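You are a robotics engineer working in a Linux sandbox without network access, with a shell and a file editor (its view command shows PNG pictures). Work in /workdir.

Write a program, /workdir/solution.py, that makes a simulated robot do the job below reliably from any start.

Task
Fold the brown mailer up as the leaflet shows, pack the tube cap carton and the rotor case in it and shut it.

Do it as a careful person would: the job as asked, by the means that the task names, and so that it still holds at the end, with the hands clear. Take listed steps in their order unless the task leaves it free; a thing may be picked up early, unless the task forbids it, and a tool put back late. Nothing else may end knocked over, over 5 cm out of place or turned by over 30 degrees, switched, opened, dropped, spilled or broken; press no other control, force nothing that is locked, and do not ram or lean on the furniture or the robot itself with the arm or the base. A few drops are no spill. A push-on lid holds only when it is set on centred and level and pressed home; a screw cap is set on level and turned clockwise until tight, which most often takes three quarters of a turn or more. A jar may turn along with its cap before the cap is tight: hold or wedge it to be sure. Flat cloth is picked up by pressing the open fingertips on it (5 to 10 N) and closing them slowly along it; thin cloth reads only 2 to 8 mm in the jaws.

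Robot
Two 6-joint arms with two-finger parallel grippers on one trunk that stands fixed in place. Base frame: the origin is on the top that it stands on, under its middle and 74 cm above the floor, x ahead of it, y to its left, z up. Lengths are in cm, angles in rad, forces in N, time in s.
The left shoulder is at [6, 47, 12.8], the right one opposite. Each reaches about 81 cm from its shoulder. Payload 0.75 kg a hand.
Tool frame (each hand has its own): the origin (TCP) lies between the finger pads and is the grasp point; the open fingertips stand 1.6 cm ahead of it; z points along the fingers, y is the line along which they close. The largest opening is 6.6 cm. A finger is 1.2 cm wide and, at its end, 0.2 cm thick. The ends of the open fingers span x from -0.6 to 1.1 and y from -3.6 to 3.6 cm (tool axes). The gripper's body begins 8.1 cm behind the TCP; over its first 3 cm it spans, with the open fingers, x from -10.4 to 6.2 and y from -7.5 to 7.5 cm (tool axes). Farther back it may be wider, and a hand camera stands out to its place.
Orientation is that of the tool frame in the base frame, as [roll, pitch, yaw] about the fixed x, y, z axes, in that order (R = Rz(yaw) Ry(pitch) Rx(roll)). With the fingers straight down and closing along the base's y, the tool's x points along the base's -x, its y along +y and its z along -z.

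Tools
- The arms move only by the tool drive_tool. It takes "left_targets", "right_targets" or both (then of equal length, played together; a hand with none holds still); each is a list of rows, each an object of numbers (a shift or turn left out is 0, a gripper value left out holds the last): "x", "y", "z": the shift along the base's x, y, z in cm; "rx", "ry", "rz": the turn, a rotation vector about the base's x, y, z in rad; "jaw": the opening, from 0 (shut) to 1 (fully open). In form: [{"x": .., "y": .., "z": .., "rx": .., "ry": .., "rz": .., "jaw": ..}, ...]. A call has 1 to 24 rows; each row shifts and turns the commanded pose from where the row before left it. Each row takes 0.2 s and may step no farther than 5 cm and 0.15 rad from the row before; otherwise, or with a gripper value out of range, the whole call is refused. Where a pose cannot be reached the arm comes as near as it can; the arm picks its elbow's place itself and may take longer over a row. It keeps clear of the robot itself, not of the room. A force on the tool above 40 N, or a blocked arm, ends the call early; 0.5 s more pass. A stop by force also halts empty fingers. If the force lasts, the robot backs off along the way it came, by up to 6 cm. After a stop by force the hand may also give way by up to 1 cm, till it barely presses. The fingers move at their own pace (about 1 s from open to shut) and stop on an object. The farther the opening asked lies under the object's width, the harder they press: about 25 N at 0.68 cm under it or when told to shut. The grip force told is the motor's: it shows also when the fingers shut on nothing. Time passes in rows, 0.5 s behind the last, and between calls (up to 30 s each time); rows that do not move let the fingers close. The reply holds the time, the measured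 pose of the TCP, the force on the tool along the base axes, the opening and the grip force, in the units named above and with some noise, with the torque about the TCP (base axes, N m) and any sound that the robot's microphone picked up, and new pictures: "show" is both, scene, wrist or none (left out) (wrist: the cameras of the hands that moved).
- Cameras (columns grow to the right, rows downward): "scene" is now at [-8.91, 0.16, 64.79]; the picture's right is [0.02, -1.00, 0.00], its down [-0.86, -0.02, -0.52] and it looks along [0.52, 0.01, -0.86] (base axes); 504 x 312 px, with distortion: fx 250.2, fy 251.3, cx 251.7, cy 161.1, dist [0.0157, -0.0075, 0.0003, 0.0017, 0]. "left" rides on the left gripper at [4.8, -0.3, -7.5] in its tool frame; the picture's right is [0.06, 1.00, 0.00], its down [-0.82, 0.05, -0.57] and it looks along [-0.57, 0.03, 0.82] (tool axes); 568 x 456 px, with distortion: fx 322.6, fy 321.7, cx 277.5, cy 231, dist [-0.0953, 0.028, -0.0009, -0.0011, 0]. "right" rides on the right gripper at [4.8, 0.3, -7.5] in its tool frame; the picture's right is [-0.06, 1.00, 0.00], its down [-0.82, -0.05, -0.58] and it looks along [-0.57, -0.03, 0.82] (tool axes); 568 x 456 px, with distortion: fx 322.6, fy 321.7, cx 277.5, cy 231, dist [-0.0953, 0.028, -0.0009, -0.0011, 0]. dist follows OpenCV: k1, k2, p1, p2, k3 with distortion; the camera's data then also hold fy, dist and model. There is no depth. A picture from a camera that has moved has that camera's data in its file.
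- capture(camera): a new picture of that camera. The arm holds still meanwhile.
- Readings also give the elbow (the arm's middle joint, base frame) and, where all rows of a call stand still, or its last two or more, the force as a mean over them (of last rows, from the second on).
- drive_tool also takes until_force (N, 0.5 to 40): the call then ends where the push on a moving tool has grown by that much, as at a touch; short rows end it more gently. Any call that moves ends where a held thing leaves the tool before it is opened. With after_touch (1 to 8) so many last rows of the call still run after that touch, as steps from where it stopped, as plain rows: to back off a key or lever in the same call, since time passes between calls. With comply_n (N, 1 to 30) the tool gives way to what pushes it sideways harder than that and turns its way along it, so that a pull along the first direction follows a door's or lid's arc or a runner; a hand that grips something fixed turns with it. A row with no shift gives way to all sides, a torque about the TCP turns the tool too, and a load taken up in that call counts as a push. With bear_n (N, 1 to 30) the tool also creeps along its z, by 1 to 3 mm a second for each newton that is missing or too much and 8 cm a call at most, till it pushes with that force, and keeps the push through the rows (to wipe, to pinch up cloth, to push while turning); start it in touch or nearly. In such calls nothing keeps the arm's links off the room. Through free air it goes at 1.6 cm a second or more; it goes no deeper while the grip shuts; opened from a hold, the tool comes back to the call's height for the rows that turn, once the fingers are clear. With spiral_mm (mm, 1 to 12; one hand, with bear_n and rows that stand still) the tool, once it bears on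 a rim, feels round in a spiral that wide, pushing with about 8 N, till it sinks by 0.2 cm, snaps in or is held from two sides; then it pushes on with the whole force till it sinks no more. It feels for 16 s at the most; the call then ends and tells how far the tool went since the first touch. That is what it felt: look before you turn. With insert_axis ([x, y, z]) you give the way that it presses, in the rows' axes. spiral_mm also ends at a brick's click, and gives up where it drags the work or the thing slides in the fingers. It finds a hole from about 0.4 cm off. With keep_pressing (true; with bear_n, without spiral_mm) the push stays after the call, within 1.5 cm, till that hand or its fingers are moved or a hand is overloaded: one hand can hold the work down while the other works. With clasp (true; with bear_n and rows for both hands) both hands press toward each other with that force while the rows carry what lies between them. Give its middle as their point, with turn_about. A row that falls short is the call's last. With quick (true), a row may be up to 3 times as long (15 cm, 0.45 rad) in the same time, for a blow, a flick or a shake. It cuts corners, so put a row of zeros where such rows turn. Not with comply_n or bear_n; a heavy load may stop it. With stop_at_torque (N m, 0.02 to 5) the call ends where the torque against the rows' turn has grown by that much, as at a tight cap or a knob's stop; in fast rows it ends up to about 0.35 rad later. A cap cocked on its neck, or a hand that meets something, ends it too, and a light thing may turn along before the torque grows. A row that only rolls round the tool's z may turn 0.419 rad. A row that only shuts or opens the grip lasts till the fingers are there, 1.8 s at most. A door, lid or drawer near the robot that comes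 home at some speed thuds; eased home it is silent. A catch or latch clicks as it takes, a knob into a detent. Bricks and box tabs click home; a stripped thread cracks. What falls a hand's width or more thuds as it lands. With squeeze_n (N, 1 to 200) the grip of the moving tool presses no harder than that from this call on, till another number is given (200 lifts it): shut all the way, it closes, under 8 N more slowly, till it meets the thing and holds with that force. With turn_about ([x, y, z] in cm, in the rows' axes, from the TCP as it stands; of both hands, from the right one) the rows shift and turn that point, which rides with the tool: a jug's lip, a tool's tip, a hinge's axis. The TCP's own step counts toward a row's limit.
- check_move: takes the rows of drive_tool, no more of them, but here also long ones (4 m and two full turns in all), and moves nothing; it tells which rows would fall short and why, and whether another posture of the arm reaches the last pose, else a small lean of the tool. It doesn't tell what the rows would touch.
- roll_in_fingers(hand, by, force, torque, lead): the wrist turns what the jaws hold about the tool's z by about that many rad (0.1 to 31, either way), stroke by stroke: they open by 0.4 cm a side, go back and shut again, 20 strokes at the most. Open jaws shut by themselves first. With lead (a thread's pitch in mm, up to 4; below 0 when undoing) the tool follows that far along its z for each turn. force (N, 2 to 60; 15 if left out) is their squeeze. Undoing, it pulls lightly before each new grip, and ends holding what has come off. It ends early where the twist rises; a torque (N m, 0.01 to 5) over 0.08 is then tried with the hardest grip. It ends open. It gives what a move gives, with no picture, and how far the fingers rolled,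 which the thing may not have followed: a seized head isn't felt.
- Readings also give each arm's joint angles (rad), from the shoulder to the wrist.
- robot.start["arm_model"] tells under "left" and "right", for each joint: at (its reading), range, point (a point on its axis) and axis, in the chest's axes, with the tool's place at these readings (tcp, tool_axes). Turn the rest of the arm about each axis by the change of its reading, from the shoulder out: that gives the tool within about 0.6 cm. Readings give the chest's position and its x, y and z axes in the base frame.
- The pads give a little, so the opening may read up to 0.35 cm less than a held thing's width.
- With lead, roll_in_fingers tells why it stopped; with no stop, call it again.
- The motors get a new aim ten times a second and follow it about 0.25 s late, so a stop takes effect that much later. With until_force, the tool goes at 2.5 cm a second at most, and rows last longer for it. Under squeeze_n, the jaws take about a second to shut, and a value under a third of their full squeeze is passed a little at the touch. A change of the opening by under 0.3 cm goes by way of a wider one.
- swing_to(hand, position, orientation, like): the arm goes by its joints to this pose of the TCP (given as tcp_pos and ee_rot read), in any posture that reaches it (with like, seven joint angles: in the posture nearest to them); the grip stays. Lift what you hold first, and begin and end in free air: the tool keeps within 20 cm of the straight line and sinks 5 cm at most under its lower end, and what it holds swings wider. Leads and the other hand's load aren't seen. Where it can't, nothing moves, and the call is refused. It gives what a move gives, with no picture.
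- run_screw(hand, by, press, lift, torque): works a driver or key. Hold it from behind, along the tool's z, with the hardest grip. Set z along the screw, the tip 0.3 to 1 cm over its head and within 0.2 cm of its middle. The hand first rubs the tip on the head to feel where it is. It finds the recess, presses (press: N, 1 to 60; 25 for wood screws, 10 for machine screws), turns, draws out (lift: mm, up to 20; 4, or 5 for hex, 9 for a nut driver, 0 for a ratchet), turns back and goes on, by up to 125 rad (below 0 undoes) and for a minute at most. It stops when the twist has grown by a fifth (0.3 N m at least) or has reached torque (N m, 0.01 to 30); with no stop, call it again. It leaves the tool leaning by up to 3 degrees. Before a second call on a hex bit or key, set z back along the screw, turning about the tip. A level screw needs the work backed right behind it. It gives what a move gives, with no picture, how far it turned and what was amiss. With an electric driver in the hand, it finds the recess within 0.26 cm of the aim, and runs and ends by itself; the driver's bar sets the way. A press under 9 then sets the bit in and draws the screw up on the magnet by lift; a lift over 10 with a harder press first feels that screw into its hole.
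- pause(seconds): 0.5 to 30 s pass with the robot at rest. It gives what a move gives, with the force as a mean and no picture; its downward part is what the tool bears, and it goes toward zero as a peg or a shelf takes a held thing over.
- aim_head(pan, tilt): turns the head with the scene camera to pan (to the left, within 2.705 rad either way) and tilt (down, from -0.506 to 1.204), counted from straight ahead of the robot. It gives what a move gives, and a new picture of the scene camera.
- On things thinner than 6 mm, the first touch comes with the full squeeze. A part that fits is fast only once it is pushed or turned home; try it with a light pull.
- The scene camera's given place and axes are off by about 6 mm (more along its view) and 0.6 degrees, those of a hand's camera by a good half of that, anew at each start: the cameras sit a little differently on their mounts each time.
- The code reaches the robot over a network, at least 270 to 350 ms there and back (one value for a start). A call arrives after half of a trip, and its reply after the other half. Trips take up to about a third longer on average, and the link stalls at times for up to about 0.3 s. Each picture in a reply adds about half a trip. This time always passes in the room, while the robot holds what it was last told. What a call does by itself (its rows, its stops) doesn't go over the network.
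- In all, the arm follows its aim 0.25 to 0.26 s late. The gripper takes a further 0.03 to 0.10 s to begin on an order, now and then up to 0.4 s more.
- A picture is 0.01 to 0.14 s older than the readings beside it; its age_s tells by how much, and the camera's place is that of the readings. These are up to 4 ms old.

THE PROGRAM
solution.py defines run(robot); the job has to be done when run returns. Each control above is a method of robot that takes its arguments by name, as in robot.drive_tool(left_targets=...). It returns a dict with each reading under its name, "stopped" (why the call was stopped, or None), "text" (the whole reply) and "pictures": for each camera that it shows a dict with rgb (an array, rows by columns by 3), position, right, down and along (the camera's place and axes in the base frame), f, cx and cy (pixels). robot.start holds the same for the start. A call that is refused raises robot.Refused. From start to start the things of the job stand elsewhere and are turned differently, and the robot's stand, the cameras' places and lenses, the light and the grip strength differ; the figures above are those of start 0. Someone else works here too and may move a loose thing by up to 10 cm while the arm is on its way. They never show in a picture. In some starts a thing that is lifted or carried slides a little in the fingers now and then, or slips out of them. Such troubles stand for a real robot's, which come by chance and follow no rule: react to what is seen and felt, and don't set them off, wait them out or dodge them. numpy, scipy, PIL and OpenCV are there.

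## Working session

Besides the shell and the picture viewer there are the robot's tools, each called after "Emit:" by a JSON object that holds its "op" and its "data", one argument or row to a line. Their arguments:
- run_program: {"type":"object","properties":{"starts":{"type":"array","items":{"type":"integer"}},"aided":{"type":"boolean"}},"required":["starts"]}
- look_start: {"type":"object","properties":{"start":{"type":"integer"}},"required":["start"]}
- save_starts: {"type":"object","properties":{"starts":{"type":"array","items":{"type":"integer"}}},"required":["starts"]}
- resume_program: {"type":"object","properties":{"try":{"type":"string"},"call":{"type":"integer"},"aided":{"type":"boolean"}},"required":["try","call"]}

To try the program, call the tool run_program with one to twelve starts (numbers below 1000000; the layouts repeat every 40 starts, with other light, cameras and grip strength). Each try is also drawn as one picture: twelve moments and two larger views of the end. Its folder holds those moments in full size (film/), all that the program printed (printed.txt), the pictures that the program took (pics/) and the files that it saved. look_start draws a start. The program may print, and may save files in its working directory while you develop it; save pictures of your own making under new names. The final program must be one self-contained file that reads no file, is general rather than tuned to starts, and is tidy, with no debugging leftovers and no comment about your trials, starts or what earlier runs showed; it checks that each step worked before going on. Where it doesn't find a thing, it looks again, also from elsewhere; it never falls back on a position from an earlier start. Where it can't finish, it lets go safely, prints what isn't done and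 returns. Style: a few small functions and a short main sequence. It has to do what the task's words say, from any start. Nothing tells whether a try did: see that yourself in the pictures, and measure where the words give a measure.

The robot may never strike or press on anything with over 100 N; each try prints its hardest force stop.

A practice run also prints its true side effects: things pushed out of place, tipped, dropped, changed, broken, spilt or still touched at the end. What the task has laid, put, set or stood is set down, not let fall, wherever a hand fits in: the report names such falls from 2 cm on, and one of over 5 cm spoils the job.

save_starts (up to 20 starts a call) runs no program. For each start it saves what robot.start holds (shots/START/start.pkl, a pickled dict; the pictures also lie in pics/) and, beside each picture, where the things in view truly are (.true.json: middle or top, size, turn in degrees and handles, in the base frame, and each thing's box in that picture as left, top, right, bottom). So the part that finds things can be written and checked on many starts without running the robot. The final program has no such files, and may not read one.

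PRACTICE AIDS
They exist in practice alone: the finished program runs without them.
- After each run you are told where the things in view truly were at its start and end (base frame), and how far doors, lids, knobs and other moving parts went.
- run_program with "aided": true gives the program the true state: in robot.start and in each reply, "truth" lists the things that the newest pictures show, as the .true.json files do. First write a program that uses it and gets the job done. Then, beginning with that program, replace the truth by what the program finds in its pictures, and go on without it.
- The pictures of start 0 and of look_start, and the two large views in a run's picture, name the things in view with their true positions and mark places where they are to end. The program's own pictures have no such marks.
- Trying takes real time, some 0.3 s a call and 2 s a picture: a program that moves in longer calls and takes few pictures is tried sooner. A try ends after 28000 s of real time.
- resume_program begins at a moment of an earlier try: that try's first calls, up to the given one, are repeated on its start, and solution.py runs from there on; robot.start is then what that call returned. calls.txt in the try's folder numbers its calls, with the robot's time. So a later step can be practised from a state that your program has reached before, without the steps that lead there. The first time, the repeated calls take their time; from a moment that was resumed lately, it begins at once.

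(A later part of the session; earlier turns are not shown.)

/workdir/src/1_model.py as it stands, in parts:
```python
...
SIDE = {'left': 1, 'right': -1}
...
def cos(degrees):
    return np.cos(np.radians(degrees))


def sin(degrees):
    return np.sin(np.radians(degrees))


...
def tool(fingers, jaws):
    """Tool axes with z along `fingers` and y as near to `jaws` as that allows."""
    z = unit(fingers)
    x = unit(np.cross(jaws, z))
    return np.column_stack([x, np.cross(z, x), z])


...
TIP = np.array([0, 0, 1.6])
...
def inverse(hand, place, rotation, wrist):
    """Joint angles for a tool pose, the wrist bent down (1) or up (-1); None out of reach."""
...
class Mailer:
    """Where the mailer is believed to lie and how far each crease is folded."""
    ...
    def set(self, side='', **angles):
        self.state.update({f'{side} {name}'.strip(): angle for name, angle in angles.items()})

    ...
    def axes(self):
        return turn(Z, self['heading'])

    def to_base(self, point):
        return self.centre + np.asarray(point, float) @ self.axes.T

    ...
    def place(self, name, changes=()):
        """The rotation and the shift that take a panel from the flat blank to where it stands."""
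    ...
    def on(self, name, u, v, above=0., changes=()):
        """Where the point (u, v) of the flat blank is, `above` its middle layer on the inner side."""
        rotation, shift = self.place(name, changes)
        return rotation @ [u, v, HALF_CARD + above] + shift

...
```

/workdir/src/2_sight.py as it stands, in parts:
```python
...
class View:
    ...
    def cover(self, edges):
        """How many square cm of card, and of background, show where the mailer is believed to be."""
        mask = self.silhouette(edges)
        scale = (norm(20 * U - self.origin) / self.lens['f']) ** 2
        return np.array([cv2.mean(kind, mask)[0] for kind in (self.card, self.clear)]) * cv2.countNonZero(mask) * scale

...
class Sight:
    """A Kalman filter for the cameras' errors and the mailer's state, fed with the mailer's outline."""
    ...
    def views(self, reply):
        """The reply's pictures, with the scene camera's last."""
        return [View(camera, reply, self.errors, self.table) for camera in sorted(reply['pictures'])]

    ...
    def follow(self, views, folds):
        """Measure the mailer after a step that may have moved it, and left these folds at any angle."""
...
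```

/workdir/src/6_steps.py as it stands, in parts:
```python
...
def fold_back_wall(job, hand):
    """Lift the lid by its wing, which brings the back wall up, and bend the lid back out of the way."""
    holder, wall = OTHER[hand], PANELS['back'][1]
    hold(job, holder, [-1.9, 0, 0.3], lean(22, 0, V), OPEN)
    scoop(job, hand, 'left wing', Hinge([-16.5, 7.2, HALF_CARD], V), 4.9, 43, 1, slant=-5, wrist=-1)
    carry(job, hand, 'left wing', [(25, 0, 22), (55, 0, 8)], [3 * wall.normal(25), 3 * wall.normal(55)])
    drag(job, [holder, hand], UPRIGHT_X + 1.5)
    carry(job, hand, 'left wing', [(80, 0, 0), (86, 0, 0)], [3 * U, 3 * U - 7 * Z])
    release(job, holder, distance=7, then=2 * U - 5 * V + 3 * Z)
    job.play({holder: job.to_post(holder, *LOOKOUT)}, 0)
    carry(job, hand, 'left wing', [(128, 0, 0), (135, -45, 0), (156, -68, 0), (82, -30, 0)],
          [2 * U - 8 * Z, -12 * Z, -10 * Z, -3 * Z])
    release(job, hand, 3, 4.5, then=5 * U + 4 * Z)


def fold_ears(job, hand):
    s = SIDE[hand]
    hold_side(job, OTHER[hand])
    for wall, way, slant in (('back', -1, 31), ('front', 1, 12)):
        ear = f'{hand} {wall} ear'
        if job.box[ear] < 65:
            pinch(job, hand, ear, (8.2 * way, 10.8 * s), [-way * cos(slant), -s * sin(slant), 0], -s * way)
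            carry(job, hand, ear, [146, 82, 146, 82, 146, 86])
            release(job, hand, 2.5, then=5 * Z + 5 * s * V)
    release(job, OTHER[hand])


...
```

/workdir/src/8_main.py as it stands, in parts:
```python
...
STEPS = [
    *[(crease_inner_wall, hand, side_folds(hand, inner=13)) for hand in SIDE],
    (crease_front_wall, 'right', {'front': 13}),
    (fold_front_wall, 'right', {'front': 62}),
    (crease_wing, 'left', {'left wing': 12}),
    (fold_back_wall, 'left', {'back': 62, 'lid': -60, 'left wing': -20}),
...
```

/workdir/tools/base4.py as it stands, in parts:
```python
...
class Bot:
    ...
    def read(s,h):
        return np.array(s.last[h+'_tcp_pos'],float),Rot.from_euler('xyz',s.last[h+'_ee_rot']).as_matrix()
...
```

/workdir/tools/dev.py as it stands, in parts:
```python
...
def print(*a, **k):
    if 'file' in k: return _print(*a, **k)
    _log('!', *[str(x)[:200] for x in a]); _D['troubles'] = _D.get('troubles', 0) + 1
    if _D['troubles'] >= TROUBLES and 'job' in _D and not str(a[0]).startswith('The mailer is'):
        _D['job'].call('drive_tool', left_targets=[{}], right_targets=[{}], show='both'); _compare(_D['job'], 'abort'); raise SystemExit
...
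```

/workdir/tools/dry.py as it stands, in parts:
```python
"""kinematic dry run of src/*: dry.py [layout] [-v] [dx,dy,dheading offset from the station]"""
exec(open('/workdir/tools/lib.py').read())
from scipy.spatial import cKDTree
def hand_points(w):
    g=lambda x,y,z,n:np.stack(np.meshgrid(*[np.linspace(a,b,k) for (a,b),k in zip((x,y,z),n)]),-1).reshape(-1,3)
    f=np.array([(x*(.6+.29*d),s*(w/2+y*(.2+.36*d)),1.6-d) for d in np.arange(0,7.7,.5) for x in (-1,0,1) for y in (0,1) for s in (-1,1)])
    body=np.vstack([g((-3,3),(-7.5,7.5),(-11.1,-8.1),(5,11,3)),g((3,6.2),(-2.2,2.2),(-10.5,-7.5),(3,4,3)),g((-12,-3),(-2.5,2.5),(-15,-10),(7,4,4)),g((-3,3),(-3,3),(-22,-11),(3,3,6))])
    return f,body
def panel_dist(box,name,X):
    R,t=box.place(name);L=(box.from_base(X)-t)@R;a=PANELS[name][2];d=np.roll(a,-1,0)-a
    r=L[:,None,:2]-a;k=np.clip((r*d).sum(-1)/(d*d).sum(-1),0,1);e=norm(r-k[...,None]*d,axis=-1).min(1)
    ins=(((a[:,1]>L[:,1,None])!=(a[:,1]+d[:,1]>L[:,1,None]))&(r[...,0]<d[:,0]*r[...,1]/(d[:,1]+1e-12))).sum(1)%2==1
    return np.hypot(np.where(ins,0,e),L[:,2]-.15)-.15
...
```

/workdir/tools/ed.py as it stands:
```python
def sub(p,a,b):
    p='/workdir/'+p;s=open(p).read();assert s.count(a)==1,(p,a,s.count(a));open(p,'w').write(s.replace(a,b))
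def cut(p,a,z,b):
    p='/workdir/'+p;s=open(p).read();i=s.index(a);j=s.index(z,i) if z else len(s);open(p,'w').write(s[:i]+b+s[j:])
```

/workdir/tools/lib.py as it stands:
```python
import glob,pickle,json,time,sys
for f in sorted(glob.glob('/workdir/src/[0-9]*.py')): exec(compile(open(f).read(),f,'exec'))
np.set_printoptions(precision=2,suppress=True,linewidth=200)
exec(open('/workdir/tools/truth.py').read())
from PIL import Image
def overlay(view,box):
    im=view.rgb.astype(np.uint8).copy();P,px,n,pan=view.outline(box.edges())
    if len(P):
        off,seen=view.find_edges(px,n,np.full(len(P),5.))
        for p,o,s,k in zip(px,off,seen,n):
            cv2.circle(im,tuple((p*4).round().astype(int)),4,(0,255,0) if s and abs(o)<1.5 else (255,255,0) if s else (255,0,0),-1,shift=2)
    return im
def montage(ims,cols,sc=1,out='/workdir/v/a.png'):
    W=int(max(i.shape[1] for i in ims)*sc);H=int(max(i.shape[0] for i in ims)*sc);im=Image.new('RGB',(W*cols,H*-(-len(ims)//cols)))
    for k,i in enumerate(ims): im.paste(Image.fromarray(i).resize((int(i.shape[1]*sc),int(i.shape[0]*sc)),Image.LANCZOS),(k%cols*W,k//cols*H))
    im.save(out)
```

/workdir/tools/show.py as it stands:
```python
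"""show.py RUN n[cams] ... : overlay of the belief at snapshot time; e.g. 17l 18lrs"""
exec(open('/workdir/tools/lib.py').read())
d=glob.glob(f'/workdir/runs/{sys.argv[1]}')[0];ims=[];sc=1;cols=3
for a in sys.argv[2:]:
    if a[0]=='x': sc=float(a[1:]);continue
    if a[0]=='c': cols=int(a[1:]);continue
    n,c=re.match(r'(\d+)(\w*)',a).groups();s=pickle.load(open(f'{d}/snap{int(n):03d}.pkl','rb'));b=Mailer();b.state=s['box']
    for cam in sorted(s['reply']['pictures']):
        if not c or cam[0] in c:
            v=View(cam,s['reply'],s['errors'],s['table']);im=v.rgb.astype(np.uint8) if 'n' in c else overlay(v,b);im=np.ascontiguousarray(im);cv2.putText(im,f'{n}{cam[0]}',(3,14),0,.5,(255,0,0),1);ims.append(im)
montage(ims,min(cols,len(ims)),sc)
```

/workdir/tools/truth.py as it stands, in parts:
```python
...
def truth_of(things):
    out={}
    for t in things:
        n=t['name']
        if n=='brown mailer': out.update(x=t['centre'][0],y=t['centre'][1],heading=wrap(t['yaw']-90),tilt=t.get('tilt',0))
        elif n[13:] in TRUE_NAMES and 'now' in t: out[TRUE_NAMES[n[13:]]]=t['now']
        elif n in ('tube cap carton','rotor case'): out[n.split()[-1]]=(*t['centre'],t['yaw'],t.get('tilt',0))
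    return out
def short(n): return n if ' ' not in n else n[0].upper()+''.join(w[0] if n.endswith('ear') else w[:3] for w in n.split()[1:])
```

```bash
cd /workdir; python3 - <<'E'
import pickle,glob,re
for s in (19,3,37,8,30,36):
    m={'left':0,'right':0}
    for f in sorted(glob.glob(f'/workdir/runs/066_start{s}/snap*.pkl')):
        r=pickle.load(open(f,'rb'))['reply']
        for h in m: m[h]=max(m[h],r[h+'_gripper_force'])
    print(s,m)
E
ls runs/066_start19 runs/066_start19/film | head -30; head -c 1500 runs/066_start19/calls.txt; cat tools/truth.py
```

```text
19 {'left': 16.1, 'right': 16.3}
3 {'left': 18.4, 'right': 18.0}
37 {'left': 33.6, 'right': 33.3}
8 {'left': 28.1, 'right': 27.9}
30 {'left': 31.0, 'right': 24.7}
36 {'left': 19.2, 'right': 19.3}
runs/066_start19:
calls.txt
film
film.png
log.txt
pics
printed.txt
snap001.pkl
snap002.pkl
snap003.pkl
snap004.pkl
snap005.pkl
snap006.pkl
snap007.pkl
snap008.pkl
snap009.pkl
snap010.pkl
snap011.pkl
snap012.pkl
snap013.pkl
snap014.pkl
snap015.pkl
snap016.pkl
snap017.pkl
snap018.pkl
snap019.pkl
snap020.pkl
snap021.pkl
snap022.pkl
snap023.pkl
1 1.4 s aim_head
2 3.9 s swing_to
3 6.5 s swing_to
4 8.0 s drive_tool
5 13.6 s drive_tool
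6 16.6 s drive_tool
7 21.9 s drive_tool
8 27.2 s drive_tool
9 31.8 s drive_tool
10 37.8 s drive_tool
11 44.2 s drive_tool
12 47.0 s drive_tool
13 49.4 s drive_tool
14 52.9 s drive_tool
15 55.8 s drive_tool
16 58.5 s drive_tool
17 61.3 s drive_tool
18 64.6 s drive_tool
19 66.0 s drive_tool
20 68.5 s drive_tool
21 71.0 s drive_tool
22 73.2 s drive_tool
23 78.2 s drive_tool
24 80.9 s drive_tool
25 82.6 s drive_tool
26 84.0 s drive_tool
27 90.1 s drive_tool
28 94.0 s drive_tool
29 101.9 s drive_tool
30 106.4 s drive_tool
31 108.9 s drive_tool
32 113.8 s drive_tool
33 116.7 s drive_tool
34 118.3 s drive_tool
35 119.6 s drive_tool
36 125.6 s drive_tool
37 129.6 s drive_tool
38 137.6 s drive_tool
39 141.9 s drive_tool
40 144.3 s drive_tool
41 148.1 s drive_tool
42 150.8 s drive_tool
43 152.5 s drive_tool
44 153.8 s drive_tool
45 159.9 s drive_tool
46 164.0 s drive_tool
47 167.4 s drive_tool
48 170.1 s drive_tool
49 172.6 s drive_tool
50 176.7 s drive_tool
51 179.4 s drive_tool
52 181.1 s drive_tool
53 182.4 s drive_tool
54 184.8 s drive_tool
55 188.9 s drive_tool
56 192.4 s drive_tool
57 195.1 s drive_tool
58 197.6 s drive_tool
59 201.3 s drive_tool
60 203.5 s drive_tool
61 206.1 s drive_tool
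62 207.4 s drive_tool
63 213.1 s drive_tool
64 218.9 s drive_tool
65 222.4 s drive_tool
66 225.3 s drive_tool
67 227.8 s drive_tool
68 230.3 s drive_tool
69 233.7 s drive_tool
70 236.3 s drive_tool
71 238.TRUE_NAMES={'front wall':'front','back wall':'back','lid':'lid','tuck flap':'flap'}
for _k,_s in (('right','left'),('left','right')):
    TRUE_NAMES.update({f'{_k} {a}':f'{_s} {b}' for a,b in (('front ear','front ear'),('back ear','back ear'),('outer wall','outer'),('wall top','top'),('inner wall','inner'),('lid wing','wing'))})
def truth_of(things):
    out={}
    for t in things:
        n=t['name']
        if n=='brown mailer': out.update(x=t['centre'][0],y=t['centre'][1],heading=wrap(t['yaw']-90),tilt=t.get('tilt',0))
        elif n[13:] in TRUE_NAMES and 'now' in t: out[TRUE_NAMES[n[13:]]]=t['now']
        elif n in ('tube cap carton','rotor case'): out[n.split()[-1]]=(*t['centre'],t['yaw'],t.get('tilt',0))
    return out
def short(n): return n if ' ' not in n else n[0].upper()+''.join(w[0] if n.endswith('ear') else w[:3] for w in n.split()[1:])
```

```bash
cd /workdir; for s in 30 8; do echo "######## $s"; grep -B8 -A3 "cannot follow" runs/066_start$s/log.txt | cut -c1-180 | head -24; done; echo; grep -B14 -A2 "meet the robot" runs/066_start8/log.txt | cut -c1-220 | head -40
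```

```text
######## 30
== 6 fold_ears left from call 135 t=426 clock 03:05:37
136 430s approach<hold r[0. -11.5 7.3] lag[0.1 -0.1 -0.1] F4 w6.60 
   #47 glance 0.96 at 25.8,-1.1,-4 agree 0.96 clear 22 err -0.15,0.14,1.0 back=72 lid=-32
137 433s hold<hold_side r[-0. -11.5 0.3] lag[0. -0.1 0.1] F18 w6.60 
138 435s approach<pinch l[-8.3 14.4 8.6] lag[-0.1 0.1 -0.4] F2 w3.19 
   #48 glance 0.98 at 25.9,-0.7,-4 agree 0.99 clear 3 err -0.07,0.37,1.3
139 438s pinch<fold_ears l[-6.3 10.8 3. ] lag[-0. 0. 0.] F4 w3.19 
140 439s grip<pinch l[-6.3 10.8 3. ] lag[0. 0. 0.] F7 w0.19 
! fold_ears (left): the left wrist cannot follow.
141 440s print l[-6.3 10.8 3. ] lag[0. 0. 0.] F7 w0.19 r[-0.1 -11.8 0.3] lag[0. -0.1 0.1] F20 w6.60 
   #49 abort at 25.9,-0.7,-4 err -0.07,0.37,1.3 Lbe=-3(+89) Lwin=11(-3)
== end 03:05:51
######## 8
== 6 fold_ears left from call 105 t=345 clock 03:04:03
106 348s approach<hold r[0. -11.5 7.3] lag[0.3 0. -0.1] F4 w6.57 
   #38 glance 0.98 at 25.7,-0.4,-4 agree 0.99 clear 7 err 0.14,-0.13,-0.4 back=71 lid=-31
107 351s hold<hold_side r[0. -11.5 0.3] lag[0. -0.1 0.1] F17 w6.53 
108 354s approach<pinch l[-8.2 14.4 8.7] lag[-0. -0.3 0.2] F3 w3.20 
   #39 glance 0.94 at 25.8,-0.5,-5 agree 0.95 clear 19 err 0.15,-0.33,-0.8
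109 356s pinch<fold_ears l[-6.3 10.8 3. ] lag[-0.1 -0.1 0.1] F4 w3.20 
110 358s grip<pinch l[-6.3 10.8 3. ] lag[0.1 -0.2 0.2] F9 w0.20 
! fold_ears (left): the left wrist cannot follow.
111 360s release<let_go l[-7.1 12.1 10.6] lag[-0.2 -0.2 0. ] F4 w2.18 
112 362s release<let_go r[0. -13. 8.] lag[0.1 -0.1 0. ] F4 w6.57 
113 365s look_from<survey l[1.3 21.7 19. ] lag[-0.2 -0.1 0.1] F4 w6.53 r[4.8 -20.1 19. ] lag[-0.3 -0. -0. ] F4 w6.57 

265 820s fold_wing r[-7.8 -3.5 9.9] lag[0.1 0. -0.1] F5 w0.82 
266 822s fold_wing r[-6.9 -7.1 10.5] lag[-0. 0.1 -0.1] F3 w4.75 
267 825s release<fold_wing r[-9.5 -17.3 12.8] lag[0. 0. 0.1] F4 w4.75 
268 828s release<fold_wing l[5.3 5.6 13. ] lag[0. 0.2 -0.2] F4 w3.00 
269 831s swing<route 
270 833s look_from<survey l[1.9 22.1 19. ] lag[-0. -0. 0.] F5 w6.60 r[3.6 -19.9 19. ] lag[0.1 0.1 -0. ] F5 w6.57 
   #71 follow 0.95 at 26.3,-0.8,-5 agree 0.96 clear 34 err 0.25,-0.31,-0.6 Lfe=89(-11) Lbe=89(-14) Ltop=88(-18) Linn=92(+6) Rfe=90(-7) Rbe=89(-8) Rwin=92(-3) Rtop=83(-13)
== 15 pack carton from call 270 t=833 clock 03:12:35
271 835s look_from<find_items l[0.9 21.9 19. ] lag[-0.1 0. -0. ] F5 w6.60 r[4.3 -19.9 19. ] lag[0.1 0.1 0. ] F2 w6.57 
   item carton left 0.25 [ 12.6 -51.2   0.   86.6] err -1.10,-85.90,19 z0.9 tilt 0
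   item carton right 0.19 [-4.9 11.1  0.  -3.4] err -18.62,-23.58,-71 z0.9 tilt 0
   item carton scene 0.85 [14.6 34.4  0.  67.8] err 0.90,-0.26,-0 z0.9 tilt 0
272 839s pick<pack l[-14.5 34.2 9.7] lag[-0.1 0. 0. ] F4 w6.60 
   item carton left 0.96 [  14.4   34.6    0.  -112.7] err 0.70,-0.06,-1 z0.9 tilt 0
273 841s pick<pack l[-14.7 34.4 0.7] lag[0.1 -0.1 7.4] F3 w6.60 left hand out of reach, approached as far as the arm can: row 2 (row 2: the arm would meet the robot's body; short by 1.8 cm and 0.0 rad)
274 842s pick<pack l[-14.7 34.4 0.7] lag[0.1 -0.1 7.4] F2 w6.60 r[4.3 -19.9 19. ] lag[0. 0.1 -0. ] F5 w6.57 left hand out of reach, approached as far as the arm can: row 1 (row 1: the arm would meet the robot's body; sho
275 843s pick<pack l[-14.7 34.4 0.7] lag[0.1 -0. 7.4] F3 w6.60 r[4.3 -19.9 19. ] lag[-0.1 -0.1 0.1] F5 w6.57 left hand out of reach, approached as far as the arm can: row 1 (row 1: the arm would meet the robot's body; sh
276 844s pick<pack l[-14.7 34.4 0.7] lag[0.1 -0. 7.4] F2 w6.60 r[4.3 -19.9 19. ] lag[-0.1 -0.1 0.1] F4 w6.57 left hand out of reach, approached as far as the arm can: row 1 (row 1: the arm would meet the robot's body; sh
! pack (carton): row 1 (row 1: the arm would meet the robot's body; short by 2.4 cm and 0.017 rad).
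277 846s release<let_go l[-15.1 32.9 15.6] lag[-0. 0.1 -0.1] F3 w6.60 
278 848s release<let_go r[4.3 -21.5 26.7] lag[0.3 -0.1 -0.1] F4 w6.57 
279 850s swing<route 
280 852s swing<route 
281 853s look_from<survey l[0.9 21.9 19. ] lag[0.1 -0.1 -0. ] F4 w6.60 r[4.3 -19.9 19. ] lag[-0.1 0.1 -0.1] F2 w6.57 
   #74 follow 0.96 at 26.3,-0.8,-5 agree 0.96 clear 34 err 0.24,-0.30,-0.6 Lfe=89(-12) Lbe=89(-14) Ltop=88(-18) Linn=92(+6) Rfe=90(-6) Rbe=89(-6) Rtop=83(-14)
282 855s look_from<find_items l[0.9 21.9 19. ] lag[0.1 -0.1 0. ] F4 w6.60 r[4.3 -19.9 19. ] lag[-0.1 0.1 -0.1] F1 w6.57 
   item carton left 0.24 [ 12.6 -53.4   0.   88.1] err -1.10,-88.06,20 z0.9 tilt 0
   item carton right 0.29 [39.7 39.2  0.  89.4] err 25.98,4.50,21 z0.9 tilt 0
   item carton scene 0.87 [14.6 34.5  0.  67.8] err 0.90,-0.22,-0 z0.9 tilt 0
283 859s pick<pack l[-14.6 34.2 9.7] lag[-0.1 -0. 0.1] F2 w6.60 
   item carton left 0.97 [  14.4   34.6    0.  -113.2] err 0.70,-0.10,-1 z0.9 tilt 0
284 861s pick<pack l[-14.8 34.3 0.6] lag[0.1 -0.1 7.5] F2 w6.60 left hand out of reach, approached as far as the arm can: row 2 (row 2: the arm would meet the robot's body; short by 1.8 cm and 0.0 rad)
285 862s pick<pack l[-14.8 34.3 0.6] lag[0.1 -0.1 7.5] F3 w6.60 r[4.3 -19.9 19. ] lag[-0.1 -0.1 -0.2] F2 w6.57 left hand out of reach, approached as far as the arm can: row 1 (row 1: the arm would meet the robot's body; 
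286 863s pick<pack l[-14.8 34.3 0.6] lag[0.1 -0. 7.5] F4 w6.60 r[4.3 -19.9 19. ] lag[0.2 0. 0.4] F3 w6.57 left hand out of reach, approached as far as the arm can: row 1 (row 1: the arm would meet the robot's body; short
287 864s pick<pack l[-14.8 34.3 0.6] lag[0.1 -0. 7.5] F2 w6.60 r[4.3 -19.9 19. ] lag[0.1 0.1 0.4] F3 w6.57 left hand out of reach, approached as far as the arm can: row 1 (row 1: the arm would meet the robot's body; shor
! pack (carton): row 1 (row 1: the arm would meet the robot's body; short by 2.3 cm and 0.017 rad).
288 865s print l[-14.6 34.3 8.1] lag[0. 0. -0.] F2 w6.60 r[4.4 -19.9 19.4] lag[-0. 0. -0.1] F2 w6.57 
   #77 abort at 26.3,-0.8,-5 err 0.24,-0.30,-0.6 Lbe=89(-14) Ltop=88(-18) Rtop=83(-14)
```

```bash
cd /workdir; grep -n -A28 "^def tuck" tools/base4.py | cut -c1-220; grep -n -A14 "^def home" tools/base4.py | cut -c1-220; grep -n -A8 "^def ridge_tip" tools/base4.py | cut -c1-220; awk '/^== 17 /{p=1} p' runs/066_start37/log.txt | cut -c1-200 | head -30; ls runs | grep -E "^05[89]"; cat runs/058*/log.txt | tail -32 | cut -c1-200; cat runs/059*/log.txt | tail -22 | cut -c1-200
```

```text
533:def tuck_pose(h,A,l,f,ln,r=3.0,side=8,flip=1,wmax=5.0):
534-    """front fingertip on the flap's outside, the other as near to the lid as it may come"""
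535-    s=-SIDE[h];A={**A,'lid':l,'flap':f};R=lean(ln,side*s,flip*U);y=R[:,1]*flip
536-    p=on('flap',A,-20.98-r,s*1.0,-.15);Q,t=place('lid',A);n=-Q[:,2];o=on('lid',A,-18,0,-.15)
537-    w=((p-o)@n-.1)/(y@n);w=min(max(w,2.5),wmax)
538-    return p-y*w/2,R,w
539:def tuck(b,h,W,show='wrist',first=True,flip=1):
540-    if first: p,R,w=tuck_pose(h,b.A,*W[0],flip=flip);b.jv(h,p-6*R[:,2],R,w=w);b.mv(h,p-1*R[:,2],step=2)
541-    for seg in zip(W,W[1:]):
542-        P=[tuck_pose(h,b.A,*x,flip=flip) for x in np.linspace(*seg,8)[1:]];b.A.update(lid=seg[1][0],flap=seg[1][1]);log('* w',[round(float(x[2]),1) for x in P])
543-        b.mv(h,[x[0] for x in P],[x[1] for x in P],w=[x[2] for x in P],step=2,show=show)
544-def home(b,h,l0=70,ln0=30,show='wrist',at=-17.8):
545-    s=-SIDE[h];P=[]
546-    for l,ln,w in np.linspace((l0,ln0,b.w[h]),(92,8,5.6),9)[1:]:
547-        R=lean(ln,8*s,U);P.append((on('lid',{**b.A,'lid':l},at,s*1.0,-.15)+R[:,1]*w/2,R,w))
548-    for Q in (P[:4],P[4:]): b.mv(h,[x[0] for x in Q],[x[1] for x in Q],w=[b.w[h]]+[x[2] for x in Q],F=-4*Z,step=2,show=show)
544:def home(b,h,l0=70,ln0=30,show='wrist',at=-17.8):
545-    s=-SIDE[h];P=[]
546-    for l,ln,w in np.linspace((l0,ln0,b.w[h]),(92,8,5.6),9)[1:]:
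547-        R=lean(ln,8*s,U);P.append((on('lid',{**b.A,'lid':l},at,s*1.0,-.15)+R[:,1]*w/2,R,w))
548-    for Q in (P[:4],P[4:]): b.mv(h,[x[0] for x in Q],[x[1] for x in Q],w=[b.w[h]]+[x[2] for x in Q],F=-4*Z,step=2,show=show)
486:def ridge_tip(b,h,F=15,ln=48,u=0):
487-    s=-SIDE[h];z=np.array([0,-s*cs(ln)[1],-cs(ln)[0]]);R=frame(z,x=-U)
488-    b.jv(h,[u,13*s,13],R,w=0);p=b.touch(h,[u,8.15*s,6.2]);b.mv(h,p,F=-F*Z)
489-def straddle(b,h,W,show='wrist',v=0,side=15,flip=1,first=True):
490-    """rows: lid, flap, hand lean, extra gap"""
491-    s=-SIDE[h]
492-    def pose(l,f,ln,g):
493-        A={**b.A,'lid':l,'flap':f};R=lean(ln,side*s,flip*U);y=R[:,1]*flip;z=R[:,2]
494-        C=on('lid',A,-20.98,v,-.2);e=on('lid',A,-17.3,v,-.15)-C
== 17 shut_lid right from call 282 t=838 clock 03:13:11
283 843s approach<hold l[0. 8.1 13.2] lag[-0.1 0. -0.1] F1 w0.00 
   #77 glance 0.77 at 25.6,-1.2,-1 agree 0.78 clear 58 err 0.41,-0.27,0.1 Lfe=89(-7) Lbe=89(-7) Ltop=87(-10) Rtop=81(-11)
284 846s hold<shut_lid l[-0. 8.2 6.2] lag[-0.1 -0. 0.1] F26 w0.00 
285 852s approach<shut_lid r[-11.4 -2.7 22.6] lag[0. -0. 0.1] F7 w3.20 
286 853s approach<shut_lid r[-12.4 -2.1 22.7] lag[0. -0. 0.] F7 w3.20 
   #78 glance 0.81 at 25.5,-1.0,-1 agree 0.82 clear 73 err 0.31,-0.08,0.1 Lbe=90(-8) Ltop=88(-11) Linn=91 Rtop=81(-11)
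287 860s shut_lid r[0.2 -1.4 13. ] lag[0.2 0.1 0.2] F5 w3.71 
288 866s shut_lid r[1.8 -1.6 7.9] lag[0.8 -0.1 0.9] F11 w4.26 
289 869s shut_lid r[3.7 -0.4 6.3] lag[0.3 -0.4 -0.1] F12 w5.57 
290 871s release<shut_lid r[4.7 -1.5 16.2] lag[0.2 -0.2 -0. ] F3 w5.57 
291 874s release<shut_lid l[0.2 11.7 14.6] lag[-0.1 -0.1 0. ] F3 w0.00 
292 880s look_from<survey l[3.2 22. 19. ] lag[0. -0. 0.1] F4 w6.59 r[3.8 -20. 19. ] lag[0.1 -0.1 -0. ] F5 w6.56 
293 881s look_from<survey l[3.2 22. 19. ] lag[0. -0. 0.1] F3 w6.59 r[3.8 -20. 19. ] lag[0.1 -0.1 -0.1] F5 w6.56 
   #79 follow 0.92 at 25.9,-0.9,1 agree 0.96 clear 31 err 0.46,-0.06,-0.4 front=86 lid=47 flap=52 Lfe=89(-7) Ltop=92(-15) Linn=87(+3) Rfe=89(-9) Rtop=81(-11)
! shut_lid (right) did not take.
294 886s approach<hold l[-0. 8.2 13.2] lag[-0.1 -0. -0. ] F3 w0.00 
   #80 glance 0.97 at 25.8,-1.1,1 agree 0.98 clear 6 err 0.41,-0.27,-0.4 back=91 Lfe=89(-7) Lbe=89(-7) Ltop=92(-15) Rtop=81(-11)
295 890s hold<shut_lid l[-0. 8.1 6.2] lag[-0.1 0. 0. ] F25 w0.00 
296 895s approach<shut_lid r[2.7 -2.2 17.8] lag[0. -0.1 -0.1] F8 w4.48 
297 897s approach<shut_lid r[2.7 -2.2 17.8] lag[0.1 -0. -0.1] F7 w4.48 
   #81 glance 0.97 at 25.9,-0.9,1 agree 0.98 clear 7 err 0.38,-0.15,-0.4 Lbe=90(-7) Ltop=92(-15) Rtop=81(-11)
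298 903s shut_lid r[1.6 -1.4 12.1] lag[0.3 -0.1 0.1] F8 w4.03 
299 908s shut_lid r[2.4 -1.6 7. ] lag[0.9 -0.2 0.5] F9 w4.51 
300 911s shut_lid r[4.4 -0.4 5.5] lag[0.2 -0.3 0.6] F15 w5.57 
301 914s release<shut_lid r[5.2 -1.4 16. ] lag[0.2 -0.1 -0.4] F3 w5.54 
302 917s release<shut_lid l[-0.2 11.8 14.6] lag[-0.1 -0. -0.2] F4 w0.00 
303 923s look_from<survey l[3.4 21.9 19. ] lag[0.1 -0.1 0.1] F2 w6.59 r[2.9 -20.1 19. ] lag[0.1 -0.1 -0. ] F6 w6.59 
304 924s look_from<survey l[3.4 21.9 19. ] lag[0.1 -0.1 0.1] F3 w6.59 r[2.9 -20.1 19. ] lag[0. -0.1 -0.1] F5 w6.59 
   #82 follow 0.97 at 25.8,-1.0,0 agree 0.97 clear 30 err 0.35,-0.07,0.4 lid=51 flap=46 Lfe=89(-8) Ltop=92(-15) Rfe=89(-9) Rtop=81(-11)
058_start37
059_start37
* go [ 0.95 -0.05  1.54  0.    1.65  0.88]
796 l to [4.72 3.19 3.93] err [-0.06  0.    0.01] push [ 0.2  1.1 -1. ] F 7 w 0.19 
797 l to [4.72 3.19 3.93] err [-0.08  0.09 -0.05] push [-0.6 -0.5  2.7] F 3 w 2.98 
799 l to [ 4.62  7.72 10.52] err [-0.08 -0.12 -0.05] push [-0.6  3.3  4.4] F 6 w 2.98 
804 l to [ 3. 28. 18.] err [ 0.14 -0.07  0.06] push [-0.3 -0.2  1.5] F 3 w 2.98 
   #84 [23.9, 3.4, 0.2] y93 t0  fearR=89 innerR=93 wingR=92 outerR=90 topR=86 lid=-27 bearL=89 fearL=89 innerL=91 wingL=98 outerL=90 topL=88 flap=65
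808 l to [-0. 13. 13.] err [-0.   -0.03 -0.11] push [-0.4  3.6  4.9] F 3 w 0.0 
809 l to [-0.    8.15  7.4 ] err [ 0.   -0.03 -0.04] push [-0.1  0.9 -0.2] F 4 w 0.0 
811 l to [-0.    8.15  6.2 ] err [-0.1  -0.08  0.11] push [ 0.3  1.8 -2.1] F 12 w 0.0 
813 l to [-0.1   8.07  6.31] err [ 0.    0.22 -0.03] push [  0.3  -2.2 -10.6] F 16 w 0.0 
815 r to [-3. -5. 27.] err [-0.15  0.23  0.  ] push [0.7 0.6 4. ] F 12 w 4.74 
   #85 [23.9, 3.4, 0.3] y93 t1  back=88 front=91 innerR=93 wingR=92 topR=86 lid=-27 bearL=89 innerL=91 wingL=98 outerL=90 topL=88 flap=65
819 r to [-10.49  -1.81  23.04] err [ 0.08  0.01 -0.08] push [-0.2  0.5  2.1] F 11 w 3.23 
821 r to [-10.06  -1.12  18.11] err [ 0.06 -0.07  0.07] push [0.  1.2 0.3] F 4 w 3.23 
* w [3.1, 3.1, 3.1, 3.1, 3.0, 3.0, 3.1]
823 r to [-4.38 -1.   17.12] err [-0.15  0.11  0.11] push [0.5 0.6 1.1] F 8 w 3.14 
   #86 [23.9, 3.4, 0.3] y93 t1  back=89 front=91 innerR=93 wingR=91 outerR=90 topR=86 lid=-3 bearL=89 innerL=91 wingL=98 outerL=90 topL=88 flap=77
* w [3.1, 3.1, 3.2, 3.2, 3.3, 3.4, 3.5]
826 r to [-0.17 -1.   14.61] err [-0.01  0.17  0.28] push [ 0.2 -0.3 -1.2] F 3 w 3.52 
   #87 [23.9, 3.4, 0.2] y93 t1  back=90 front=91 innerR=93 wingR=91 outerR=90 topR=86 lid=21 bearL=89 innerL=91 wingL=98 outerL=90 topL=88 flap=81
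* w [3.5, 3.6, 3.6, 3.7, 3.7, 3.7, 3.8]
830 r to [ 1.26 -1.04 12.13] err [-0.01  0.05  0.33] push [-0.2 -0.1 -2.9] F 4 w 3.78 
   #88 [24.0, 3.4, 0.2] y93 t0  back=90 front=91 fearR=89 innerR=93 wingR=91 topR=86 lid=35 bearL=89 innerL=91 wingL=98 outerL=90 topL=88 flap=96
* w [3.8, 3.8, 3.7, 3.7, 3.7, 3.7, 3.6]
832 r to [ 1.62 -1.08 10.45] err [0.3  0.02 0.49] push [-2.1 -0.2 -5.1] F 8 w 3.65 
   #89 [24.0, 3.4, 0.2] y93 t0  back=91 front=91 fearR=89 innerR=93 wingR=91 topR=86 lid=43 bearL=90 innerL=91 wingL=98 outerL=90 topL=88 flap=107
* w [3.6, 3.7, 3.7, 3.7, 3.7, 3.7, 3.7]
835 r to [ 2.33 -1.12  8.87] err [ 0.35 -0.03  0.44] push [-2.9 -0.3 -3.7] F 10 w 3.74 
   #90 [24.0, 3.4, 0.2] y93 t0  front=91 fearR=90 innerR=93 wingR=91 outerR=90 topR=86 lid=55 bearL=90 innerL=91 wingL=98 outerL=90 topL=88 flap=109
* w [3.8, 3.9, 3.9, 4.0, 4.1, 4.1, 4.2]
837 r to [ 2.65 -1.15  7.43] err [0.27 0.03 1.2 ] push [-2.4  1.4 -7.7] F 15 w 4.26 
   #91 [24.0, 3.4, 0.2] y93 t0  front=90 fearR=89 innerR=93 wingR=91 outerR=90 topR=86 lid=58 bearL=90 innerL=91 wingL=98 outerL=90 topL=88 flap=104
* w [3.8, 3.8, 3.8, 3.9, 4.0, 4.0, 4.1]
837 r to [ 2.26 -1.14  7.36] err [ 0.5  -0.18  0.21] push [-3.1  0.6 -4.9] F 3 w 4.13 
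   #91 [23.7, 3.4, 0.2] y94 t0  front=91 fearR=89 innerR=93 wingR=91 outerR=90 topR=86 lid=67 bearL=89 innerL=92 wingL=98 outerL=90 topL=88 flap=106
840 r to [ 3.61 -0.89  6.53] err [-0.06 -0.03  0.19] push [-0.7 -0.4 -3.9] F 13 w 4.86 
   #92 [23.9, 3.7, 0.2] y94 t0  front=83 fearR=89 innerR=93 wingR=91 outerR=90 topR=86 lid=77 bearL=90 innerL=92 wingL=98 outerL=90 topL=88 flap=97
842 r to [ 4.22 -0.95  5.74] err [-0.17 -0.15 -0.24] push [ 0.5  0.7 -1.7] F 11 w 5.6 
   #93 [23.9, 3.6, 0.2] y93 t0  front=83 fearR=89 innerR=93 wingR=91 outerR=90 topR=86 lid=91 bearL=89 innerL=92 wingL=98 outerL=90 topL=88 flap=88
844 r to [ 4.22 -0.95  5.74] err [-0.18 -0.18 -0.28] push [-1.  -1.2 -9.2] F 13 w 5.6 
   #94 [23.9, 3.5, 0.2] y93 t0  front=83 fearR=89 innerR=93 wingR=91 outerR=90 topR=86 lid=91 bearL=89 innerL=92 wingL=98 outerL=90 topL=88 flap=88
846 r to [ 4.22 -0.95 11.74] err [-0.07 -0.07 -0.09] push [-0.5 -0.5  0.1] F 3 w 5.6 
   #95 [23.8, 3.4, 0.2] y93 t0  back=91 front=83 fearR=89 innerR=93 wingR=91 topR=86 lid=91 bearL=89 innerL=92 wingL=98 outerL=90 topL=88 flap=88
849 l to [-0.1  14.07 12.31] err [-0.03  0.09 -0.04] push [ 0.  -3.  -4.2] F 5 w 0.0 
   #96 [23.8, 3.3, 0.2] y93 t0  front=83 fearR=89 innerR=93 wingR=91 outerR=90 topR=86 lid=91 bearL=90 innerL=92 wingL=98 outerL=90 topL=88 flap=88
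   #97 [23.8, 3.3, 0.2] y93 t0  front=83 fearR=89 innerR=93 wingR=91 outerR=90 topR=86 lid=91 bearL=90 innerL=92 wingL=98 outerL=90 topL=88 flap=88
```

```bash
cd /workdir; awk '/^== 7 /{p=1} p' runs/066_start36/log.txt | grep -E "#|!|==" | cut -c1-200
```

```text
== 7 fold_ears right from call 135 t=455 clock 03:06:01
   #45 glance 0.97 at 26.0,-0.6,-4 agree 0.97 clear 12 err -0.30,-0.27,0.2
   #46 glance 0.97 at 26.0,-0.2,-4 agree 0.98 clear 7 err -0.38,0.08,-0.1
   #47 glance 0.99 at 26.3,-0.5,-4 agree 0.99 clear 7 err -0.10,-0.18,0.2
   #48 follow 0.95 at 26.2,-0.4,-3 agree 0.95 clear 87 err -0.20,-0.09,-0.2 Rfe=78(-110) Rbe=77(+4)
! fold_ears (right) did not take.
   #49 abort at 26.2,-0.4,-3 err -0.20,-0.09,-0.2 Rfe=78(-110) Rbe=77(+4)
== end 03:07:16
```

```bash
cd /workdir; python3 tools/show.py 066_start36 48 49s c4 x.8
```

```text
(no output)
```

View /workdir/v/a.png

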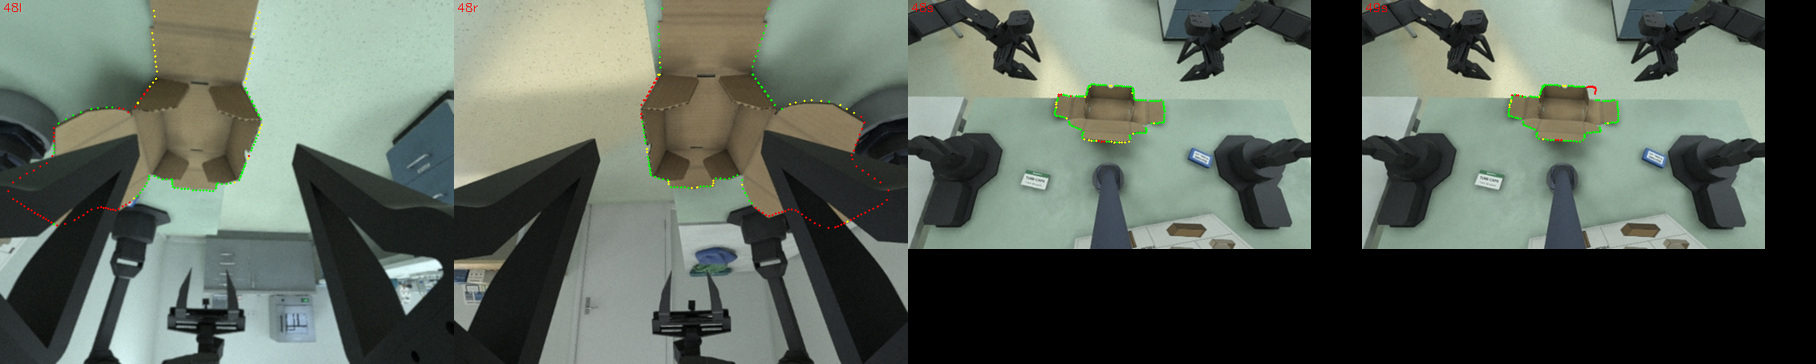

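```bash
cd /workdir
cat > /tmp/ear.py <<'E'
exec(open('/workdir/tools/lib.py').read())
def margin(hand,wall,way,slant,x,y,h,wa,wr=1):
    s=SIDE[hand];b=Mailer();b.set(x=x,y=y,heading=h,front=wa,back=wa);ear=f'{hand} {wall} ear';Q=[]
    for a in np.arange(0,147,6):
        b.state[ear]=a;R=b.axes@b.place(ear)[0]@tool([-way*cos(slant),-s*sin(slant),0],-s*way*Z);p=b.to_base(b.on(ear,8.2*way,10.8*s))
        q=inverse(hand,p-R@TIP,R,wr)
        if q is None: return -1,9
        Q.append(q)
    Q=np.array(Q);return abs(Q[:,4]).min(),abs(np.diff(Q,axis=0)).max()
for wall,way in (('back',-1),('front',1)):
  for slant in (0,6,12,18,24,31,36,42,48):
    r=[margin('left',wall,way,slant,25.5+dx,dy,h,wa) for dx in(-1.6,1.6) for dy in(-1.6,1.6) for h in(-7,7) for wa in (66,76)]
    print(wall,slant,np.round(margin('left',wall,way,slant,25.5,0,0,70),2),np.round([min(a for a,b in r),max(b for a,b in r)],2))
E
python3 /tmp/ear.py
cat > /tmp/refollow.py <<'E'
exec(open('/workdir/tools/lib.py').read())
K=float(sys.argv[1])
def scan(self, views, name, values, reluctance=0.):
    believed, scores = self.box[name], {}
    for value in [believed, *values]:
        self.box.state[name] = value
        edges = self.box.edges()
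        card, clear = sum(view.cover(edges) for view in views)
        scores[value] = card - (K if reluctance else 1)*clear - reluctance * min(abs(value - believed), 30)
    self.box.state[name] = max(scores, key=scores.get)
    return max(scores.values())
Sight.scan=scan
E
cat tools/lib.py | head -40
```

```text
back 0 [0.94 0.11] [0.82 0.12]
back 6 [0.8  0.13] [0.68 0.14]
back 12 [0.66 0.16] [0.54 0.18]
back 18 [0.51 0.21] [0.39 0.25]
back 24 [0.36 0.3 ] [0.23 0.41]
back 31 [0.17 0.63] [0.03 1.55]
back 36 [0.03 2.  ] [0.03 5.49]
back 42 [-1  9] [-1  9]
back 48 [-1  9] [-1  9]
front 0 [1.42 0.11] [1.21 0.11]
front 6 [1.27 0.12] [1.08 0.12]
front 12 [1.13 0.13] [0.94 0.14]
front 18 [0.99 0.15] [0.79 0.16]
front 24 [0.84 0.17] [0.65 0.2 ]
front 31 [0.66 0.21] [0.47 0.27]
front 36 [0.53 0.26] [-1  9]
front 42 [0.37 0.38] [-1  9]
front 48 [0.21 0.66] [-1  9]
import glob,pickle,json,time,sys
for f in sorted(glob.glob('/workdir/src/[0-9]*.py')): exec(compile(open(f).read(),f,'exec'))
np.set_printoptions(precision=2,suppress=True,linewidth=200)
exec(open('/workdir/tools/truth.py').read())
from PIL import Image
def overlay(view,box):
    im=view.rgb.astype(np.uint8).copy();P,px,n,pan=view.outline(box.edges())
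    if len(P):
        off,seen=view.find_edges(px,n,np.full(len(P),5.))
        for p,o,s,k in zip(px,off,seen,n):
            cv2.circle(im,tuple((p*4).round().astype(int)),4,(0,255,0) if s and abs(o)<1.5 else (255,255,0) if s else (255,0,0),-1,shift=2)
    return im
def montage(ims,cols,sc=1,out='/workdir/v/a.png'):
    W=int(max(i.shape[1] for i in ims)*sc);H=int(max(i.shape[0] for i in ims)*sc);im=Image.new('RGB',(W*cols,H*-(-len(ims)//cols)))
    for k,i in enumerate(ims): im.paste(Image.fromarray(i).resize((int(i.shape[1]*sc),int(i.shape[0]*sc)),Image.LANCZOS),(k%cols*W,k//cols*H))
    im.save(out)
```

```bash
cd /workdir; python3 - <<'E'
exec(open('tools/ed.py').read())
sub('src/6_steps.py',"(('back', -1, 31), ('front', 1, 12))","(('back', -1, 24), ('front', 1, 12))")
sub('src/6_steps.py',"(8.2 * way, 10.8 * s)","(8.1 * way, 11.6 * s)")
E
python3 tools/dry.py 37 0,0,0 | head -120 | cut -c1-170
```

```text
layout 37
== crease_inner_wall left 41s 12
== crease_inner_wall right 65s 21
== crease_front_wall right 89s 30
== fold_front_wall right 111s 39
== crease_wing left 139s 49
== fold_back_wall left 163s 58
190  carry:124<fold_back_wall:78 r {B:lid: 1.0}
192  release:22<fold_back_wall:79 r {B:lid: 1.0}
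199  carry:124<fold_back_wall:81 l {B:Linn: 0.3}
== fold_ears left 214s 77
225  carry:124<fold_ears:93 l {B:lid: 0.4}
== fold_ears right 282s 99
293  carry:124<fold_ears:93 r {B:lid: 0.4}
== raise_side left 351s 121
381  carry:124<raise_side:115 l {B:Linn: 0.5}
== roll_side left 398s 140
422  latch:189<roll_side:175 l {hand: 0.2}
424  release:22<latch:193<roll_side:175 l {hand: 0.3}
== raise_side right 433s 152
464  carry:124<raise_side:115 r {B:Rinn: 0.5}
== roll_side right 481s 171
== fold_flap left 514s 182
== fold_wing left 549s 198
574  fold_wing:224 l {B:Lwin: 1.0}
== fold_wing right 592s 217
594  pinch:107<hold_front:140<fold_wing:217 l {B:Lwin: 0.7}
596  pinch:108<hold_front:140<fold_wing:217 l {B:Lwin: 0.7}
598  carry:124<hold_front:141<fold_wing:217 l {B:Lwin: 0.7}
605  carry:124<fold_wing:220 l {B:Lwin: 0.7}
616  fold_wing:224 r {B:Rwin: 1.0}
624  release:22<fold_wing:227 l {B:Lwin: 0.7}
626  release:22<fold_wing:228 l {B:Lwin: 0.7}
== pack carton 634s 236
== pack case 663s 248
== shut_lid right 690s 260
The mailer is folded, packed and shut.
731s 271 calls
```

```bash
cd /workdir; cat > /tmp/ear2.py <<'E'
src=open('/workdir/tools/dry.py').read();exec(src[:src.index('args=[')])
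def ev(slant,u,v,back,lid):
    b=Mailer();b.set(x=25.5,front=70,back=back,lid=lid);ear='left back ear';b.state['left wing']=8;m={}
    for a in np.arange(0,147,6):
        b.state[ear]=a;R=b.place(ear)[0]@tool([cos(slant),-sin(slant),0],Z);p=b.to_base(b.on(ear,-u,v))-R@TIP
        fi,body=[x@R.T+p for x in hand_points(.25)]
        for n in ('lid','left wing','back','front'):
            for k,X in (('f',fi),('B',body)): m[k+n]=min(m.get(k+n,9),panel_dist(b,n,X).min())
    return {k:round(float(x),1) for k,x in m.items() if x<1.5}
for p in ((31,8.2,10.8),(24,8.1,11.6),(20,8.1,11.6),(24,7.6,11.6),(27,8.1,11.4)):
    print(p,ev(*p,70,-30),ev(*p,66,-20))
E
python3 /tmp/ear2.py
```

```text
(31, 8.2, 10.8) {'flid': 0.6, 'Blid': 0.8, 'fleft wing': 0.4, 'Bleft wing': 1.0, 'fback': 0.6} {'flid': 0.6, 'Blid': -0.1, 'fleft wing': 0.5, 'Bleft wing': 1.1, 'fback': 0.6}
(24, 8.1, 11.6) {'flid': 0.8, 'Blid': 0.6, 'fleft wing': 0.4, 'Bleft wing': 0.7, 'fback': 0.8} {'flid': 0.8, 'Blid': -0.1, 'fleft wing': 0.5, 'Bleft wing': 0.7, 'fback': 0.8}
(20, 8.1, 11.6) {'flid': 0.7, 'Blid': 0.3, 'fleft wing': -0.1, 'Bleft wing': 0.2, 'fback': 0.7} {'flid': 0.7, 'Blid': 0.0, 'fleft wing': 0.2, 'Bleft wing': 0.2, 'fback': 0.7}
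(24, 7.6, 11.6) {'flid': 0.8, 'Blid': 0.4, 'fleft wing': 0.5, 'Bleft wing': 0.6, 'fback': 0.8} {'flid': 0.8, 'Blid': -0.1, 'fleft wing': 0.6, 'Bleft wing': 0.6, 'fback': 0.8}
(27, 8.1, 11.4) {'flid': 0.8, 'Blid': 0.7, 'fleft wing': 0.5, 'Bleft wing': 1.0, 'fback': 0.8} {'flid': 0.8, 'Blid': -0.1, 'fleft wing': 0.6, 'Bleft wing': 1.0, 'fback': 0.8}
```

```bash
cd /workdir; python3 - <<'E'
exec(open('tools/ed.py').read())
sub('src/6_steps.py',"(('back', -1, 24), ('front', 1, 12))","(('back', -1, 26), ('front', 1, 12))")
sub('src/6_steps.py',"(8.1 * way, 11.6 * s)","(8 * way, 11.6 * s)")
E
cat > tools/refollow.py <<'E'
"""refollow.py RUNGLOB K[,K]: replay the surveys"""
exec(open('/workdir/tools/lib.py').read())
def scan(self, views, name, values, reluctance=0.):
    believed, scores = self.box[name], {}
    for value in [believed, *values]:
        self.box.state[name] = value
        edges = self.box.edges()
        card, clear = sum(view.cover(edges) for view in views)
        scores[value] = card - (K if reluctance else 1)*clear - reluctance * min(abs(value - believed), 30)
    self.box.state[name] = max(scores, key=scores.get)
    return max(scores.values())
if len(sys.argv)>2: Sight.scan=scan
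for d in sorted(glob.glob(f'/workdir/runs/{sys.argv[1]}')):
    step=None;todo=[]
    for l in open(d+'/log.txt'):
        m=re.match(r'== \d+ (\w+) (\w+)',l)
        if m: step=next((s for s in STEPS if s[0].__name__==m[1] and s[1]==m[2]),None)
        m=re.match(r' +#(\d+) follow',l)
        if m and step: todo.append((int(m[1]),step))
    for n,step in todo:
        S=pickle.load(open(f'{d}/snap{n:03d}.pkl','rb'));T=truth_of(S['reply']['truth']);out=[]
        if not step[2]: continue
        for K in (eval(f'[{sys.argv[2]}]') if len(sys.argv)>2 else [0]):
            b=Mailer();b.state=dict(S['box']);s=Sight(b);s.errors,s.table=S['errors'],S['table'];s.covariance=np.zeros((30+len(b.state),)*2)
            s.follow(s.views(S['reply']),list(step[2]))
            out.append({short(f):round(b[f]-T.get(f,0)) for f in step[2] if f in T and abs(b[f]-T.get(f,0))>5})
        if any(out): print(d[-11:],n,step[0].__name__,*out,flush=True)
E
time python3 tools/refollow.py '066*' 1,2,3
```

```text
066_start19 54 roll_side {'Ltop': -9, 'Linn': 10} {'Linn': 10} {'Ltop': 18, 'Linn': 12}
/066_start3 55 roll_side {'Ltop': -15, 'Linn': 19} {'Ltop': -7, 'Linn': 19} {'Lout': -10, 'Ltop': 44, 'Linn': -42}
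/066_start3 58 roll_side {'Ltop': -8, 'Linn': 18} {'Linn': 12} {'Lout': -12, 'Ltop': 50, 'Linn': -48}
066_start36 48 fold_ears {'Rfe': -110} {} {}
066_start37 45 raise_side {'Linn': 5} {'Linn': 6} {'Linn': 6}
066_start37 48 roll_side {'Linn': -8} {'Linn': -8} {'Linn': -8}
066_start37 54 roll_side {'Rtop': -8} {'Rtop': -8} {'Rtop': -8}
/066_start8 48 fold_ears {'Rbe': 7} {'Rbe': 7} {'Rbe': 7}
/066_start8 54 roll_side {'Ltop': -8} {'Ltop': -8} {'Ltop': -8}
/066_start8 60 roll_side {'Rtop': -12} {'Rtop': -12} {'Rtop': -13}
real	3m31.930s
user	3m28.569s
sys	0m0.829s
```

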